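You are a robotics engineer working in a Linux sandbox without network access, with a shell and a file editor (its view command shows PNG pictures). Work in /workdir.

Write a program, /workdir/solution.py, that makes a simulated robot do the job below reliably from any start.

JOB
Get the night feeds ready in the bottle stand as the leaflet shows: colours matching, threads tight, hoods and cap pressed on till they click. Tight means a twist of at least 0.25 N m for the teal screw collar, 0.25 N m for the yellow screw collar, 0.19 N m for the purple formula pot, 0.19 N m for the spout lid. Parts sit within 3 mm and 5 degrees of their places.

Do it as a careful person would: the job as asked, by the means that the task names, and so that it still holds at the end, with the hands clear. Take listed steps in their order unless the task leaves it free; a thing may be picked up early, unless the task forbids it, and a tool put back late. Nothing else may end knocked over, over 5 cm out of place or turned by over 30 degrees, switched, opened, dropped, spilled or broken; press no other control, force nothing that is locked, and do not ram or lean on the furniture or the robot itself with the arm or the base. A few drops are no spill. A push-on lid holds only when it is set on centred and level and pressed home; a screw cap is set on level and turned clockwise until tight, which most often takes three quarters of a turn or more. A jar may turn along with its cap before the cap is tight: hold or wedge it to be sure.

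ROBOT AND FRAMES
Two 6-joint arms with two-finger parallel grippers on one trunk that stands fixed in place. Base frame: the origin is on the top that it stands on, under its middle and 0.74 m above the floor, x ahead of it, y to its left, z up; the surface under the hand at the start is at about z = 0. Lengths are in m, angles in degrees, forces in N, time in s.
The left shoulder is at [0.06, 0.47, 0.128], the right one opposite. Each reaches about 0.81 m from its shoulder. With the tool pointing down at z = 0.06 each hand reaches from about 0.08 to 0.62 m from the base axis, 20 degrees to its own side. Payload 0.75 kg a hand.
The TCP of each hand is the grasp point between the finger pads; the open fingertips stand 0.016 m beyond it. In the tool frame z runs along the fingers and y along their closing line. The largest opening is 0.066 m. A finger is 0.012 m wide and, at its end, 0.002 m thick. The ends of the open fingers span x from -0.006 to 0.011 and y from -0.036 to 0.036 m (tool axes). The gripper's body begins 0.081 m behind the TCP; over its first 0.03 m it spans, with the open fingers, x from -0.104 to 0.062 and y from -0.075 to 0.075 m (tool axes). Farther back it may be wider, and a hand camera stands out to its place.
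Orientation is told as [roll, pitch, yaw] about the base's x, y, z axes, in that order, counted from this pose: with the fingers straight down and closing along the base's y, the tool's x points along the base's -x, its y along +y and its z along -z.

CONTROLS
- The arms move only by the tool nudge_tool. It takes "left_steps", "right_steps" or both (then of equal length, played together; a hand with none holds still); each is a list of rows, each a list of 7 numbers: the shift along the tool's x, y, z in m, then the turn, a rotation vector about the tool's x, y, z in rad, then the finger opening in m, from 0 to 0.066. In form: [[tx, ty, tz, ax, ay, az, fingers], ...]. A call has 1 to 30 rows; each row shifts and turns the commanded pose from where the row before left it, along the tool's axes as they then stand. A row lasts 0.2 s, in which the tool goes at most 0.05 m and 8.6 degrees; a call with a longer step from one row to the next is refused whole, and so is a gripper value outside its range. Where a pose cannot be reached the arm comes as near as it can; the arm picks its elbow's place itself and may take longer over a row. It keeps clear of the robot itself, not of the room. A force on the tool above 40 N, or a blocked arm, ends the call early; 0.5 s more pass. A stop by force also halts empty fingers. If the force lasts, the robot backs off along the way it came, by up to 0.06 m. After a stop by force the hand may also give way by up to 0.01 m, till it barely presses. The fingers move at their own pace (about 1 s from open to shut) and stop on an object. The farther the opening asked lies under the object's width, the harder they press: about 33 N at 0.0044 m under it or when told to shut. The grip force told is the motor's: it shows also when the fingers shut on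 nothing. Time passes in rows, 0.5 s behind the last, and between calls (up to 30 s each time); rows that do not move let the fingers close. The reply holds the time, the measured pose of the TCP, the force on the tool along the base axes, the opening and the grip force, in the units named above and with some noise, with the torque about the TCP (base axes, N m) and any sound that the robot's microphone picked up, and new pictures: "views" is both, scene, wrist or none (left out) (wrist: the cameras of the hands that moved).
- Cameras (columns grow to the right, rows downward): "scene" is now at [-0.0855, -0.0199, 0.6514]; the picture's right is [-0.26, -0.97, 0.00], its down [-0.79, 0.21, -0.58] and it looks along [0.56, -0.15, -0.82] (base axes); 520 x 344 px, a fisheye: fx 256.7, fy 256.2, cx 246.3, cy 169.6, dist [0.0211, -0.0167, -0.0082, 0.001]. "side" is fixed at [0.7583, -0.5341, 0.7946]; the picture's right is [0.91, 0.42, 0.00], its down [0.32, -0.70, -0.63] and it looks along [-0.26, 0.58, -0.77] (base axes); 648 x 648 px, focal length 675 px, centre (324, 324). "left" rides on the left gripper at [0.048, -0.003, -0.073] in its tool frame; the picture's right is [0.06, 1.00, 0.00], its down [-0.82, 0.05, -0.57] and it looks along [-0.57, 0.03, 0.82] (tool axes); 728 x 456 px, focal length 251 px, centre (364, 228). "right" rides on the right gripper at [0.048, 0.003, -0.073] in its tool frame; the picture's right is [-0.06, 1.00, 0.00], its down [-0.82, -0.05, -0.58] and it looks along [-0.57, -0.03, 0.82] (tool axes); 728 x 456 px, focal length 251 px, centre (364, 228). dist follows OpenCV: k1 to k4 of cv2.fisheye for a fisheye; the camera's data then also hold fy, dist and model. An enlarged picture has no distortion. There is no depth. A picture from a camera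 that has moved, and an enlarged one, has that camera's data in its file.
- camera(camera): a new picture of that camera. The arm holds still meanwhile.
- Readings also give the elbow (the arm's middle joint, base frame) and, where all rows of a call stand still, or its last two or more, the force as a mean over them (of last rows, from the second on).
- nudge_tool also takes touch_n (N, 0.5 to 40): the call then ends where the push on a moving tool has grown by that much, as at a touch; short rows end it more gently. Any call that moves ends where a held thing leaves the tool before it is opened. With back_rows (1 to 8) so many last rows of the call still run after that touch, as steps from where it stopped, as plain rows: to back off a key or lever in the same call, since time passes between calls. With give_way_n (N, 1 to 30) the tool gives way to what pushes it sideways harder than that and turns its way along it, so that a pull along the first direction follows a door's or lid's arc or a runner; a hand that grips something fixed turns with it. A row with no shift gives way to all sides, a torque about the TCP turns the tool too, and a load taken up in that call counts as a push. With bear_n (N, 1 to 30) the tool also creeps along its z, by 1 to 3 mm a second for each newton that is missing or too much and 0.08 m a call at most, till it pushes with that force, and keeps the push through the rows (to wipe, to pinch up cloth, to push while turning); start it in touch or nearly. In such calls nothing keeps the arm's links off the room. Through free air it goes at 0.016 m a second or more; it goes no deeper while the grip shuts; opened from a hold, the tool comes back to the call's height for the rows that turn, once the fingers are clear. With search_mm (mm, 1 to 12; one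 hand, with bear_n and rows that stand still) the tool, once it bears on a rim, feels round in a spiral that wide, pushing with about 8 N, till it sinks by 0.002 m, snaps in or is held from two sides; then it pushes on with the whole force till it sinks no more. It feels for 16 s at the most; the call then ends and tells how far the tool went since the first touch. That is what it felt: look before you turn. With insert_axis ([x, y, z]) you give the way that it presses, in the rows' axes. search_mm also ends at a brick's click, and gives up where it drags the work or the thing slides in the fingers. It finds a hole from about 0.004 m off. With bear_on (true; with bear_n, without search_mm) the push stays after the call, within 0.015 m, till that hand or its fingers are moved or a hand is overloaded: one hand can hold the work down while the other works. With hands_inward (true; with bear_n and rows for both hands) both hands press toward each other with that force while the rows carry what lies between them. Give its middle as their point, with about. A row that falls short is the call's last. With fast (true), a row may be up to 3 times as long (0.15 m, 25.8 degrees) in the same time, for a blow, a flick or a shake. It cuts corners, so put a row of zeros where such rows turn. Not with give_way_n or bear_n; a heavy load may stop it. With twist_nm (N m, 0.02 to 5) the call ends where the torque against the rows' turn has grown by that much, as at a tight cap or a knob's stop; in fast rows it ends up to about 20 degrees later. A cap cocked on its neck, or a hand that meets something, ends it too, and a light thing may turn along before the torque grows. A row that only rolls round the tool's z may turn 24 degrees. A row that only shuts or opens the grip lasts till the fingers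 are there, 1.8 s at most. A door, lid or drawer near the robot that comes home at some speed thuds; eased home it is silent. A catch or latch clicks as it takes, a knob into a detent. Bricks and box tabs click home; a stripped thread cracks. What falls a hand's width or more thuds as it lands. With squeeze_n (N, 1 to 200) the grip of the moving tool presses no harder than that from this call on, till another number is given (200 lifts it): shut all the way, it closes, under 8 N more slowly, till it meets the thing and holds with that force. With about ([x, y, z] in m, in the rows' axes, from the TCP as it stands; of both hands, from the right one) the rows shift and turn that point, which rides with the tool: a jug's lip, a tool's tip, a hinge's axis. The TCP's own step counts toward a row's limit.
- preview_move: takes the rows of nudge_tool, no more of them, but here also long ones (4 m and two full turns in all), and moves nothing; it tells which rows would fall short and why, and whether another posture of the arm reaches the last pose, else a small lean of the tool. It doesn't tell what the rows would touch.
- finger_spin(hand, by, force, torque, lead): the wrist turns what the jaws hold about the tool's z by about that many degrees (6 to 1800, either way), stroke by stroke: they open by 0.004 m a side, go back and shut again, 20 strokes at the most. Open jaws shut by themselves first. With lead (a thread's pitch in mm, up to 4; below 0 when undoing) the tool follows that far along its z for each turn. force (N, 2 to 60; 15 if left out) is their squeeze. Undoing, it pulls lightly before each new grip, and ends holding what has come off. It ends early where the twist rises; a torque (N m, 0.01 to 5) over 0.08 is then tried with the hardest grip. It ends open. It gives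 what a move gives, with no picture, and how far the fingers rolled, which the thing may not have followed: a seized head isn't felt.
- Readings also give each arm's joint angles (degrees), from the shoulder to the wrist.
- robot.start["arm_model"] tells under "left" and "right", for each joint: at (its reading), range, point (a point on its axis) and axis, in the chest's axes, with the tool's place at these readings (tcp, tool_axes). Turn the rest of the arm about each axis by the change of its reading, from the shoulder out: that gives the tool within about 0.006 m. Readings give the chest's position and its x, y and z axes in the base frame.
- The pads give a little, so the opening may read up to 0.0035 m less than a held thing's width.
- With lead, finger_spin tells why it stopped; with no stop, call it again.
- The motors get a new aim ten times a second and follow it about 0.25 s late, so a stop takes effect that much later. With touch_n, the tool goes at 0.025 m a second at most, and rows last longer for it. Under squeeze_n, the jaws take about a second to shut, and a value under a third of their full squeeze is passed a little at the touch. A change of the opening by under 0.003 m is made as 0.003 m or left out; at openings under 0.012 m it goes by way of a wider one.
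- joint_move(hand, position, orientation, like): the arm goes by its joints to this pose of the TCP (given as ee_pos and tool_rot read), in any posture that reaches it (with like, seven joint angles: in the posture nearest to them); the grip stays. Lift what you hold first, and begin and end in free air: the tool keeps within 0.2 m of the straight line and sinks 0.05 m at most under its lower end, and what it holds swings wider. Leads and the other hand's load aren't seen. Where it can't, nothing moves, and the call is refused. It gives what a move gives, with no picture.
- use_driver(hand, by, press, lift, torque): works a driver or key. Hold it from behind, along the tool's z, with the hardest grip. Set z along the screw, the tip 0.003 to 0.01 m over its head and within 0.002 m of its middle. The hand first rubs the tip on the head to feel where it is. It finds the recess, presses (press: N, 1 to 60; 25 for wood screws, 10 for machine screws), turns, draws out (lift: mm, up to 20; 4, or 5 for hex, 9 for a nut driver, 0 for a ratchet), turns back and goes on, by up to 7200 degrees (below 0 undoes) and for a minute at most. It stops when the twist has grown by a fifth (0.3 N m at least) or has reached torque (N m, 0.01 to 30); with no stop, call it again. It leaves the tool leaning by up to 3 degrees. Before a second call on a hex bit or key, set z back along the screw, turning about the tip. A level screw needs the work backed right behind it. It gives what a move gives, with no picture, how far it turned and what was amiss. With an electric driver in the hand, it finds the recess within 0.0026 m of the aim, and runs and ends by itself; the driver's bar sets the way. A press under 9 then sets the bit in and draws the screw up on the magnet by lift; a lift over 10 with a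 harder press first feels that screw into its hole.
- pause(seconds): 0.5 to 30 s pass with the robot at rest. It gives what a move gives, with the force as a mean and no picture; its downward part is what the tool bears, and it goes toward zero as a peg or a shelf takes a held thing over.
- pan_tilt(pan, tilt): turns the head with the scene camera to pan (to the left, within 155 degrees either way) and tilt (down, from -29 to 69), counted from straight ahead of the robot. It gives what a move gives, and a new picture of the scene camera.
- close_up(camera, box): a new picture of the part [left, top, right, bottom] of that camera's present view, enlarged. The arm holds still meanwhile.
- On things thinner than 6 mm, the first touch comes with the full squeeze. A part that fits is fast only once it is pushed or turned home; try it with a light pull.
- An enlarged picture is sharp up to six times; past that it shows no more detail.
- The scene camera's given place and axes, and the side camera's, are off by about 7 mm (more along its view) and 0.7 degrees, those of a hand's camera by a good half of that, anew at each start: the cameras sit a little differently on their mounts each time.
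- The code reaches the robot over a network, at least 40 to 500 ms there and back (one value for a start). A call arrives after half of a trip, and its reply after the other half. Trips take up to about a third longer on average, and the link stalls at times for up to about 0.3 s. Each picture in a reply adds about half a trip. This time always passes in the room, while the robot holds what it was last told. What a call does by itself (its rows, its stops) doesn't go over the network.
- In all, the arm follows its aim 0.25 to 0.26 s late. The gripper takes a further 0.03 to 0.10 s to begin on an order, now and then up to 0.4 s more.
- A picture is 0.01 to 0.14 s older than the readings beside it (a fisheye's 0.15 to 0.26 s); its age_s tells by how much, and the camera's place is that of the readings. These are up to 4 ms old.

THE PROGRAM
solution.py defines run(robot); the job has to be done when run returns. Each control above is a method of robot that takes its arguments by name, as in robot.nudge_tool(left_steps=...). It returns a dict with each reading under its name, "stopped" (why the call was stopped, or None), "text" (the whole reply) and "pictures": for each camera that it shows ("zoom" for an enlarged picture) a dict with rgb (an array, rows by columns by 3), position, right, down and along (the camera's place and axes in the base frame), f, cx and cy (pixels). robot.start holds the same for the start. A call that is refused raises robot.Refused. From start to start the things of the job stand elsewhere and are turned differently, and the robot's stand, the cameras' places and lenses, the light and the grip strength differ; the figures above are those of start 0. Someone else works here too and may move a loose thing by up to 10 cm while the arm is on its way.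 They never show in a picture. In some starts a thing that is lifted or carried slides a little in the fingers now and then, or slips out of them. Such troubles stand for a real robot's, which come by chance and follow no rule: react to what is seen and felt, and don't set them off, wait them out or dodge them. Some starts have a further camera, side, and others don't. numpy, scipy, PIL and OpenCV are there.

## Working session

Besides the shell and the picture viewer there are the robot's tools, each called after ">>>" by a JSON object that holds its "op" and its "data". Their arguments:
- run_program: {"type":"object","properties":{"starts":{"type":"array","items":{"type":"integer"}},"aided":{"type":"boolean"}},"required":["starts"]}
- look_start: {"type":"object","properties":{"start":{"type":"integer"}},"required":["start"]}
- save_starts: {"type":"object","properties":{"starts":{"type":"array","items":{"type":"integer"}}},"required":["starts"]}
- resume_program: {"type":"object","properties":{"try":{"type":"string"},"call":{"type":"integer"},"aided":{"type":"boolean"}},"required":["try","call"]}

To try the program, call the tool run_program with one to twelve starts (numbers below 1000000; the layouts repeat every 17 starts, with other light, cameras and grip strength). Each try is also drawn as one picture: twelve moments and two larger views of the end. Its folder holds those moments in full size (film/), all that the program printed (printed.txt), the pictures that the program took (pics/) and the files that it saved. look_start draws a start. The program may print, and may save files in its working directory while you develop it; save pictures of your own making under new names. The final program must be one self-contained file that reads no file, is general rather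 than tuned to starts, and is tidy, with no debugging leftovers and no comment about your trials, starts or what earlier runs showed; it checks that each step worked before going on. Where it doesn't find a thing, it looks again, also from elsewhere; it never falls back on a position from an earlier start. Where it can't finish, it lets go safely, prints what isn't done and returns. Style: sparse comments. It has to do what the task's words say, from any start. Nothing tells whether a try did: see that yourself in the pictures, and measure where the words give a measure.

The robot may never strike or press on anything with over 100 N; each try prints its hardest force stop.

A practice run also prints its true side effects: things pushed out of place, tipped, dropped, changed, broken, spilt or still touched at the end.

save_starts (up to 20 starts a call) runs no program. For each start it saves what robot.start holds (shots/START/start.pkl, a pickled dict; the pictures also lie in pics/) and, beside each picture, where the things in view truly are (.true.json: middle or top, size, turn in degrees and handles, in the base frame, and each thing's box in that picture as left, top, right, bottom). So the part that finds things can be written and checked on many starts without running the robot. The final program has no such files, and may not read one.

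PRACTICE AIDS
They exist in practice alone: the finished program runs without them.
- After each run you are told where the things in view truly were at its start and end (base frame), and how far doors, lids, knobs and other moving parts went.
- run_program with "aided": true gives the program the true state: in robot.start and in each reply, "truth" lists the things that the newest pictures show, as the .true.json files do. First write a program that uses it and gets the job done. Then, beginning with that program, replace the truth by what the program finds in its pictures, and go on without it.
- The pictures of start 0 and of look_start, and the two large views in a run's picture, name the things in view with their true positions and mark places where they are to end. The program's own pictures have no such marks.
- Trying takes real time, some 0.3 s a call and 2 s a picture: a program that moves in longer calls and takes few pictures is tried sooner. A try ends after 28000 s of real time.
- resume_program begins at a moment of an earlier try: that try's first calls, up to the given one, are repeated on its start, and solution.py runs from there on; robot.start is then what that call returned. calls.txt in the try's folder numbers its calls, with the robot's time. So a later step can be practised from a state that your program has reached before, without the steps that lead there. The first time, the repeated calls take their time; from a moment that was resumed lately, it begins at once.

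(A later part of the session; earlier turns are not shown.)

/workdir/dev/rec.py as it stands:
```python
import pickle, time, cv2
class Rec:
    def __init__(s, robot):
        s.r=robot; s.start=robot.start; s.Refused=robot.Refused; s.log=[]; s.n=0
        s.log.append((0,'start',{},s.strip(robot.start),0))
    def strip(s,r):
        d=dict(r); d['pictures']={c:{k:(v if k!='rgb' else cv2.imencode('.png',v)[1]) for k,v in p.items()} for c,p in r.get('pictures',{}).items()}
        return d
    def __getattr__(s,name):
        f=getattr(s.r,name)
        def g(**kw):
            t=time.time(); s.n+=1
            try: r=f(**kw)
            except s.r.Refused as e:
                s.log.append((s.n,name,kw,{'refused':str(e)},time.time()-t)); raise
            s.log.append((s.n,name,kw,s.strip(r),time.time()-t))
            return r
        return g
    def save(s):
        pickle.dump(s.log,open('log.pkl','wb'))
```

View /workdir/dev/m.png

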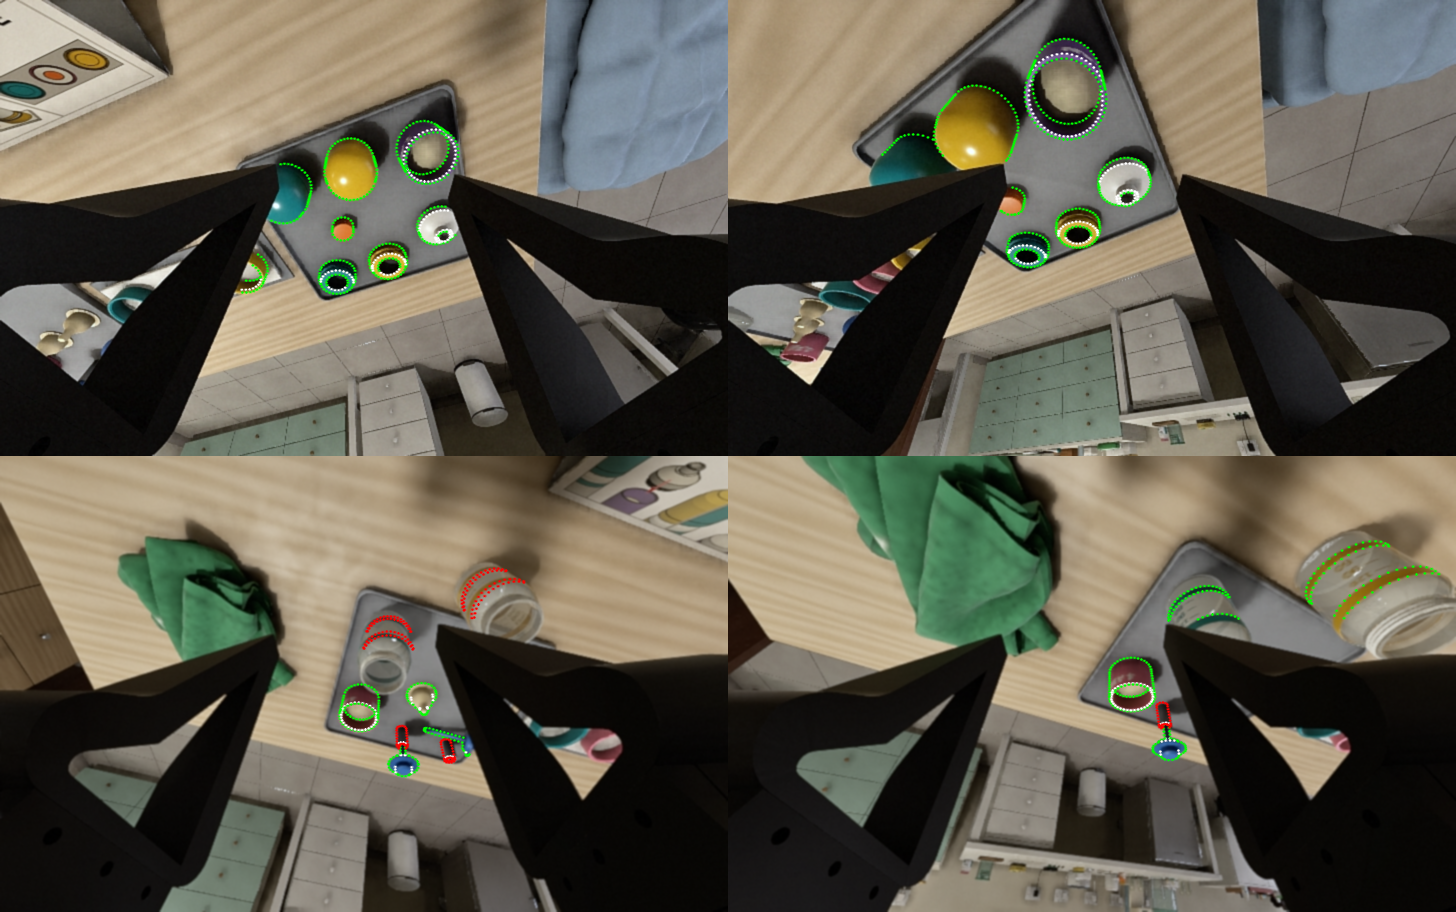

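```bash
cd /workdir && ls -la . src dev runs && wc -l src/* && cat dev/build.sh
```

```text
.:
total 84
drwxr-xr-x  8 agent agent  4096 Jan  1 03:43 .
drwxr-xr-x 22 root  root   4096 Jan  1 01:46 ..
drwxr-xr-x  2 agent agent  4096 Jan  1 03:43 dev
drwxr-xr-x  2 agent agent  4096 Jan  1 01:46 pics
drwxr-xr-x 21 agent agent  4096 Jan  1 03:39 runs
drwxr-xr-x 19 agent agent  4096 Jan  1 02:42 shots
-rw-r--r--  1 agent agent 48392 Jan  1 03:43 solution.py
drwxr-xr-x  2 agent agent  4096 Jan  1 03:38 src
drwxr-xr-x  3 agent agent  4096 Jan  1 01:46 start0

dev:
total 17320
drwxr-xr-x 2 agent agent    4096 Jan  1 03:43 .
drwxr-xr-x 8 agent agent    4096 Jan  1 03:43 ..
-rwxr-xr-x 1 agent agent     337 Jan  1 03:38 build.sh
-rw-r--r-- 1 agent agent  490125 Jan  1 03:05 cal0.pkl
-rw-r--r-- 1 agent agent    1878 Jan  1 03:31 col.py
-rw-r--r-- 1 agent agent    2044 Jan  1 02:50 e1.py
-rw-r--r-- 1 agent agent     672 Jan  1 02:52 e2.py
-rw-r--r-- 1 agent agent    1559 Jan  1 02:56 e3.py
-rw-r--r-- 1 agent agent    1536 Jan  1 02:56 e3m.py
-rw-r--r-- 1 agent agent    1266 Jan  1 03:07 e4m.py
-rw-r--r-- 1 agent agent    1209 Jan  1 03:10 e5m.py
-rw-r--r-- 1 agent agent     760 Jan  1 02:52 ecommon.py
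-rw-r--r-- 1 agent agent    3710 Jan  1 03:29 fing.py
-rw-r--r-- 1 agent agent     866 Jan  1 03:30 fing2.py
-rw-r--r-- 1 agent agent    5267 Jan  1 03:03 fit0.py
-rw-r--r-- 1 agent agent    5127 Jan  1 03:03 geom.py
-rw-r--r-- 1 agent agent    3353 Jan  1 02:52 kin.py
-rw-r--r-- 1 agent agent    1279 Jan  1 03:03 logs.py
-rw-r--r-- 1 agent agent 1630580 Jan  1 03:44 m.png
-rw-r--r-- 1 agent agent 2475724 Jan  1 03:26 m2.png
-rw-r--r-- 1 agent agent     543 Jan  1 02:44 mont.py
-rw-r--r-- 1 agent agent  457512 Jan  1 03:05 o0.png
-rw-r--r-- 1 agent agent  410336 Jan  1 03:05 o1.png
-rw-r--r-- 1 agent agent  443745 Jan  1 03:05 o10.png
-rw-r--r-- 1 agent agent  380245 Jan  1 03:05 o11.png
-rw-r--r-- 1 agent agent  393117 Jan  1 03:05 o12.png
-rw-r--r-- 1 agent agent  353837 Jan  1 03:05 o13.png
-rw-r--r-- 1 agent agent  410448 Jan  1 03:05 o14.png
-rw-r--r-- 1 agent agent  400214 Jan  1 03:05 o15.png
-rw-r--r-- 1 agent agent  439748 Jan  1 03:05 o2.png
-rw-r--r-- 1 agent agent  364812 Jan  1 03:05 o3.png
-rw-r--r-- 1 agent agent  390414 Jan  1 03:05 o4.png
-rw-r--r-- 1 agent agent  353843 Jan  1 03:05 o5.png
-rw-r--r-- 1 agent agent  387694 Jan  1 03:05 o6.png
-rw-r--r-- 1 agent agent  334400 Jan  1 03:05 o7.png
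-rw-r--r-- 1 agent agent  453635 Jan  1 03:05 o8.png
-rw-r--r-- 1 agent agent  387709 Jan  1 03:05 o9.png
-rw-r--r-- 1 agent agent    1097 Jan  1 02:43 overview.py
-rw-r--r-- 1 agent agent    1365 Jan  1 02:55 plot.py
-rw-r--r-- 1 agent agent     819 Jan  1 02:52 rec.py
-rw-r--r-- 1 agent agent    5565 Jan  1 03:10 refine.py
-rw-r--r-- 1 agent agent    1011 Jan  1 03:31 shapes0.py
-rw-r--r-- 1 agent agent 3445130 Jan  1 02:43 side0.png
-rw-r--r-- 1 agent agent 3114212 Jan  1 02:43 side1.png
-rw-r--r-- 1 agent agent   46968 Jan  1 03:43 sol.py
-rw-r--r-- 1 agent agent     499 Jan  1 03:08 t.py
-rw-r--r-- 1 agent agent    2837 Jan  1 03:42 t1.py
-rw-r--r-- 1 agent agent    2307 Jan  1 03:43 t2.py
-rw-r--r-- 1 agent agent     605 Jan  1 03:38 x1.py

runs:
total 84
drwxr-xr-x 21 agent agent 4096 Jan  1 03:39 .
drwxr-xr-x  8 agent agent 4096 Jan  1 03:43 ..
drwxr-xr-x  3 agent agent 4096 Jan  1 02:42 002_start1
drwxr-xr-x  4 agent agent 4096 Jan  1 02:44 003_start11
drwxr-xr-x  4 agent agent 4096 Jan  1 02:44 004_start11
drwxr-xr-x  4 agent agent 4096 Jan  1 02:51 005_start11
drwxr-xr-x  4 agent agent 4096 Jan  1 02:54 006_start11
drwxr-xr-x  4 agent agent 4096 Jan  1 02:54 006_start5
drwxr-xr-x  4 agent agent 4096 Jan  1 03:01 007_start11
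drwxr-xr-x  4 agent agent 4096 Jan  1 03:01 007_start15
drwxr-xr-x  4 agent agent 4096 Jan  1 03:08 008_start7
drwxr-xr-x  4 agent agent 4096 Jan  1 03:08 008_start9
drwxr-xr-x  4 agent agent 4096 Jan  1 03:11 009_start9
drwxr-xr-x  4 agent agent 4096 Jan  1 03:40 010_start18
drwxr-xr-x  4 agent agent 4096 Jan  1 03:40 010_start21
drwxr-xr-x  4 agent agent 4096 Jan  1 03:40 010_start23
drwxr-xr-x  4 agent agent 4096 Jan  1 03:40 010_start24
drwxr-xr-x  4 agent agent 4096 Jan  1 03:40 010_start25
drwxr-xr-x  4 agent agent 4096 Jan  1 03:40 010_start29
drwxr-xr-x  4 agent agent 4096 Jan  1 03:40 010_start30
drwxr-xr-x  4 agent agent 4096 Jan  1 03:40 010_start33

src:
total 64
drwxr-xr-x 2 agent agent  4096 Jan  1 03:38 .
drwxr-xr-x 8 agent agent  4096 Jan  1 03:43 ..
-rw-r--r-- 1 agent agent  4596 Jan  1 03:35 a_geometry.py
-rw-r--r-- 1 agent agent  7122 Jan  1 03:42 b_shapes.py
-rw-r--r-- 1 agent agent 13971 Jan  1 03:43 c_vision.py
-rw-r--r-- 1 agent agent 13338 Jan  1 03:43 d_world.py
-rw-r--r-- 1 agent agent  7941 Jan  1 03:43 e_arm.py
  141 src/a_geometry.py
  126 src/b_shapes.py
  263 src/c_vision.py
  258 src/d_world.py
  179 src/e_arm.py
  967 total
#!/bin/bash
# build.sh final | build.sh extra1.py extra2.py ...
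cd /workdir; if [ "$1" = final ]; then cat src/[a-z]_*.py > solution.py; else (cat src/[a-z]_*.py dev/rec.py; for f in "$@"; do cat dev/$f; done) > solution.py; fi
cat src/[a-z]_*.py > dev/sol.py; python -m py_compile solution.py && rm -rf __pycache__ && wc -l solution.py
```

```bash
cd /workdir && cat src/a_geometry.py src/b_shapes.py
```

```text
"""Assembles the night feed set in the bottle stand, in the order of the leaflet."""
import math

import cv2
import numpy as np
from scipy.spatial.transform import Rotation

# ---------------------------------------------------------------- geometry

MM = 0.001
DEG = math.pi / 180
UP = np.array([0.0, 0.0, 1.0])
R_DOWN = np.diag([-1.0, 1.0, -1.0])


def norm(v):
    return np.linalg.norm(v, axis=-1)


def unit(v):
    return v / np.maximum(norm(v), 1e-12)[..., None]


def rot(v):
    v = np.array(v, float)
    return Rotation.from_rotvec(v.reshape(-1, 3)).as_matrix().reshape(v.shape + (3,))


def rot_about(axis, angle):
    angle = np.asarray(angle, float)
    i, j = (axis + 1) % 3, (axis + 2) % 3
    R = np.zeros(angle.shape + (3, 3))
    R[..., axis, axis] = 1
    R[..., i, i] = R[..., j, j] = np.cos(angle)
    R[..., j, i] = np.sin(angle)
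    R[..., i, j] = -R[..., j, i]
    return R


def pose(R=np.eye(3), p=(0, 0, 0)):
    p = np.asarray(p, float)
    T = np.zeros(np.broadcast_shapes(R.shape[:-2], p.shape[:-1]) + (4, 4))
    T[..., :3, :3], T[..., :3, 3], T[..., 3, 3] = R, p, 1
    return T


def inv(T):
    R = np.swapaxes(T[..., :3, :3], -1, -2)
    return pose(R, -(R @ T[..., :3, 3:])[..., 0])


def apply(T, points):
    return points @ np.swapaxes(T[..., :3, :3], -1, -2) + T[..., None, :3, 3]


def moved(T, shift):
    return pose(T[..., :3, :3], T[..., :3, 3] + shift)


def motion(x):
    """The pose for a shift and a rotation vector; offset() is its inverse."""
    return pose(rot(x[..., 3:]), x[..., :3])


def offset(T):
    turn = Rotation.from_matrix(T[..., :3, :3].reshape(-1, 3, 3)).as_rotvec()
    return np.concatenate([T[..., :3, 3], turn.reshape(T.shape[:-2] + (3,))], -1)


def align(a, b):
    """The least rotation that takes direction a to direction b."""
    v = np.cross(a, b)
    axis = unit(v) if norm(v) > 1e-9 else np.array([1.0, 0.0, 0.0])
    return rot(axis * math.atan2(norm(v), a @ b))


def tilt_of(T):
    return np.arccos(np.clip(T[..., 2, 2], -1, 1))


def lean(azimuth, tilt):
    """Tool axes with the fingers tilted from straight down toward the azimuth, camera below."""
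    return rot_about(2, azimuth) @ rot_about(1, -np.asarray(tilt)) @ R_DOWN


# ---------------------------------------------------------------- kinematics

UPPER_ARM, FOREARM, HAND, ELBOW_BEND = 0.30585, 0.30, 0.1997, math.atan2(0.05955, 0.3)
JOINT_LOW = DEG * np.array([-120, -90, 24, -115, 12, -168])
JOINT_HIGH = DEG * np.array([120, 66, 165, 115, 120, 168])
MIRROR = {"left": np.array([-1, 1, 1, -1, 1, -1]), "right": np.ones(6)}


def chain(q):
    """Elbow, wrist, the six joint axes and the tool pose, from the shoulder."""
    frames = [rot_about(2, q[..., 0])]
    for j, axis in enumerate((1, 1, 2, 1, 2), 1):
        frames.append(frames[-1] @ rot_about(axis, q[..., j]))
    elbow = frames[1] @ (UPPER_ARM * np.array([math.sin(ELBOW_BEND), 0, math.cos(ELBOW_BEND)]))
    wrist = elbow + FOREARM * frames[2][..., 2]
    axes = np.stack([F[..., axis] for F, axis in zip(frames, (2, 1, 1, 2, 1, 2))], -2)
    return elbow, wrist, axes, pose(frames[5], wrist + HAND * frames[5][..., 2])


def fk(q):
    return chain(q)[3]


def ik(T):
    """Joint angles with the elbow up; a pose out of reach gets a straight elbow."""
    x, y, z = np.moveaxis(T[..., :3, 3] - HAND * T[..., :3, 2], -1, 0)
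    cosine = (x * x + y * y + z * z - UPPER_ARM ** 2 - FOREARM ** 2) / (2 * UPPER_ARM * FOREARM)
    fold = np.arccos(np.clip(cosine, -1, 1))
    q0 = np.arctan2(y, x)
    rise = np.arctan2(FOREARM * np.sin(fold), UPPER_ARM + FOREARM * np.cos(fold))
    q1 = np.arctan2(np.hypot(x, y), z) - rise - ELBOW_BEND
    q2 = fold + ELBOW_BEND
    M = rot_about(1, -q1 - q2) @ rot_about(2, -q0) @ T[..., :3, :3]
    return np.stack([q0, q1, q2, np.arctan2(M[..., 1, 2], M[..., 0, 2]), tilt_of(M),
                     np.arctan2(M[..., 2, 1], -M[..., 2, 0])], -1)


def in_range(q):
    return np.all((q > JOINT_LOW) & (q < JOINT_HIGH), -1)


def jacobian(q):
    elbow, wrist, axes, T = chain(q)
    pivots = np.array([np.zeros(3), np.zeros(3), elbow, wrist, wrist, wrist])
    return np.vstack([np.cross(axes, T[:3, 3] - pivots).T, axes.T])


def droop(q):
    """How far gravity turns each soft joint past its aim."""
    elbow, wrist, _, T = chain(q)
    out = np.stack([np.cos(q[..., 0]), np.sin(q[..., 0]), 0 * q[..., 0]], -1)
    re, rw, rt = [(p * out).sum(-1) for p in (elbow, wrist, T[..., :3, 3])]
    return DEG * np.stack([0 * re, re + 1.25 * rw + 0.75 * rt, 1.45 * (rt - re),
                           0 * re, 0.08 + 1.2 * (rt - rw), 0 * re], -1)


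# ---------------------------------------------------------------- the parts

class Shape:
    """A solid of revolution. Its rows (radius mm, height mm, flags) run outward along the foot,
    up the outside and in over the top. 'e' marks a visible crease; 'c' makes the following
    strip clear, 'x' gives it another colour than the part's."""

    def __init__(self, rows):
        self.points = MM * np.array([row[:2] for row in rows], float)
        flags = [row[2] if len(row) > 2 else "" for row in rows]
        self.crease = np.array(["e" in f for f in flags])
        self.clear = np.array(["c" in f for f in flags[:-1]])
        self.own = np.array(["x" not in f for f in flags[:-1]]) & ~self.clear
        step = np.diff(self.points, axis=0)
        self.length = norm(step)
        self.normal = np.c_[step[:, 1], -step[:, 0]] / self.length[:, None]
        self.radius, self.height = self.points.max(0)
        self.middle = UP * self.height / 2
        self.bound = math.hypot(self.radius, self.height / 2)
        outer = self.normal[:, 0] > 1e-3
        low, high = self.points[:-1][outer], self.points[1:][outer]
        self.drums = np.c_[np.maximum(low[:, 0], high[:, 0]), low[:, 1], high[:, 1]]
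        levels = np.r_[0.0, np.linspace(0, self.height, 2 + int(self.height / 0.02)),
                       self.drums[self.drums[:, 0].argmax(), 1]]
        radii = [self.radius_at(z) for z in levels]
        radii[0] /= 2
        a = np.arange(10) * math.pi / 5
        self.skin = np.vstack([np.c_[r * np.cos(a), r * np.sin(a), z + 0 * a]
                               for r, z in zip(radii, levels)])

    def radius_at(self, z):
        r, low, high = self.drums.T
        return r[(low - MM <= z) & (z <= high + MM)].max(initial=0)

    def distance(self, points):
        """Signed distance of points (own frame) from the filled solid."""
        r, z = norm(points[:, :2])[:, None], points[:, 2:]
        radius, low, high = self.drums.T
        dr, dz = r - radius, np.maximum(low - z, z - high)
        outside = np.hypot(np.maximum(dr, 0), np.maximum(dz, 0))
        return (outside + np.minimum(np.maximum(dr, dz), 0)).min(1)

    def cast(self, eye, rays):
        """Depth and strip of the nearest opaque hit of each ray (own frame)."""
        p, (nr, nz) = self.points[:-1], self.normal.T
        k = nr * p[:, 0] + nz * (p[:, 1] - eye[2])
        dx, dy, dz = rays[:, 0:1], rays[:, 1:2], rays[:, 2:3]
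        a = nr ** 2 * (dx * dx + dy * dy) - (nz * dz) ** 2
        b = nr ** 2 * (dx * eye[0] + dy * eye[1]) + k * nz * dz
        c = nr ** 2 * (eye[:2] @ eye[:2]) - k ** 2
        with np.errstate(all="ignore"):
            root = np.where(np.abs(nr) < 1e-6, 0.0, np.sqrt(b * b - a * c))
            t = np.stack([(-b - root) / a, (-b + root) / a])
            x, y, z = eye[0] + t * dx, eye[1] + t * dy, eye[2] + t * dz - p[:, 1]
            r = np.hypot(x, y)
            along, off = z * nr - (r - p[:, 0]) * nz, z * nz + (r - p[:, 0]) * nr
            hit = ((t > 0) & (along >= 0) & (along <= self.length) & (np.abs(off) < 1e-6)
                   & (nr * (x * dx + y * dy) + nz * dz * r < 0) & ~self.clear)
        t = np.where(hit, t, np.inf).min(0)
        return t.min(1), t.argmin(1)

    def edges(self, eye, step):
        """Points and tangents of the outline and the creases as seen from the eye (own frame)."""
        p, n = self.points, self.normal
        rho, phi = max(norm(eye[:2]), 1e-6), math.atan2(eye[1], eye[0])
        facing = n[:, 1] * (eye[2] - p[:-1, 1]) - n[:, 0] * p[:-1, 0]
        points, tangents = [], []
        for i, (r, z) in enumerate(p):
            before, after = max(i - 1, 0), min(i, len(n) - 1)
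            if r < 1e-4 or not (self.own[before] or self.own[after]):
                continue
            count = max(12, int(2 * math.pi * r / step))
            a = (np.arange(count) + 0.5) * 2 * math.pi / count
            f0, f1 = [n[k, 0] * rho * np.cos(a) + facing[k] for k in (before, after)]
            convex = n[before, 0] * n[after, 1] - n[before, 1] * n[after, 0] > -1e-9
            keep = (f0 * f1 < 0) & convex
            if self.crease[i] or self.own[before] != self.own[after]:
                keep |= (f0 > 0) & (f1 > 0)
            a = a[keep] + phi
            points.append(np.c_[r * np.cos(a), r * np.sin(a), z + 0 * a])
            tangents.append(np.c_[-np.sin(a), np.cos(a), 0 * a])
        for i in np.nonzero((n[:, 0] > 1e-3) & self.own)[0]:
            cosine, count = -facing[i] / (n[i, 0] * rho), int(self.length[i] / step + 0.6)
            if abs(cosine) >= 1 or count == 0:
                continue
            r, z = (p[i] + (np.arange(count)[:, None] + 0.5) / count * (p[i + 1] - p[i])).T
            for a in (phi + math.acos(cosine), phi - math.acos(cosine)):
                c, s = math.cos(a), math.sin(a)
                points.append(np.c_[r * c, r * s, z])
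                tangents.append(np.tile([-n[i, 1] * c, -n[i, 1] * s, n[i, 0]], (count, 1)))
        return np.vstack(points), np.vstack(tangents)


SHAPES = {kind: Shape(rows) for kind, rows in {
    "ring": [(28, 0), (31.9, 0), (31.9, 19.6), (28.9, 19.6), (27.7, 18.4, "e"), (27.7, 0.1, "x"),
             (0, 0.1)],
    "peg": [(0, 0), (8, 0), (8, 35, "e"), (4.5, 35, "x"), (4.5, 1, "x"), (0, 1)],
    "bottle": [(0, 0, "c"), (24, 0, "c"), (27, 3, "c"), (27, 23.1), (27, 31.2, "c"), (27, 64.3),
               (27, 73.3, "c"), (27, 76, "c"), (25, 81, "c"), (20, 86, "c"), (20, 100, "c"),
               (18, 100)],
    "vent": [(0, 0), (2, 0), (3.8, 4), (3.8, 62), (14, 62), (16.5, 66), (16.5, 68.5), (21, 68.5),
             (21, 71), (11.5, 71), (11.5, 79.4), (9.9, 81), (0, 81)],
    "teat": [(12, 0), (21, 0), (21, 2.6), (15.4, 2.6), (15.4, 12.3), (13.6, 18.2), (7.4, 23.7),
             (5.1, 28.2), (5.1, 30.5), (5.8, 35.3), (3.5, 40), (0, 40)],
    "collar": [(22, 0), (27.7, 0), (27.7, 11.4), (24.4, 11.4), (24.4, 19, "e"), (16.1, 19, "e"),
               (16.1, 17)],
    "hood": [(25, 0), (28, 0), (28, 32.4), (25.4, 45.1), (18.1, 52.3), (13, 53.5), (0, 54)],
    "base pot": [(0, 0), (27, 0), (27, 42, "e"), (24.7, 42, "e"), (24.7, 20, "x"), (0, 27)],
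    "top pot": [(0, 0), (23, 0), (23, 8), (27, 8), (27, 50, "e"), (24.5, 50, "e"), (24.5, 29, "x"),
                (0, 35)],
    "lid": [(0, 0, "x"), (23, 0, "x"), (23, 8, "x"), (27, 8.1), (27, 18.2, "e"), (18.7, 24.6),
            (10.4, 31), (10.4, 38, "e"), (7.5, 38, "e"), (7.5, 28)],
    "cap": [(11, 0), (14, 0), (14, 14.4), (12.6, 16), (0, 16)],
}.items()}

# Windows of hue (middle, half width), saturation and brightness, with the trays at grey 110.
COLOURS = {
    "teal": (181, 20, 0.33, 2, 22, 999), "yellow": (43.5, 9, 0.55, 2, 40, 999),
    "pink": (351, 18, 0.30, 0.85, 30, 999), "purple": (274, 32, 0.25, 2, 20, 999),
    "orange": (24, 8, 0.66, 2, 50, 999), "blue": (214, 16, 0.40, 2, 25, 999),
    "cream": (46, 7, 0.16, 0.47, 70, 999), "white": (0, 999, -1, 0.17, 135, 999),
    "grey": (0, 999, -1, 0.19, -99, 150), "shaded cream": (42, 14, 0.10, 0.62, 40, 999),
    "shaded white": (0, 999, -1, 0.30, 40, 999), "wood": (33, 12, 0.22, 0.7, 30, 999),
}
```

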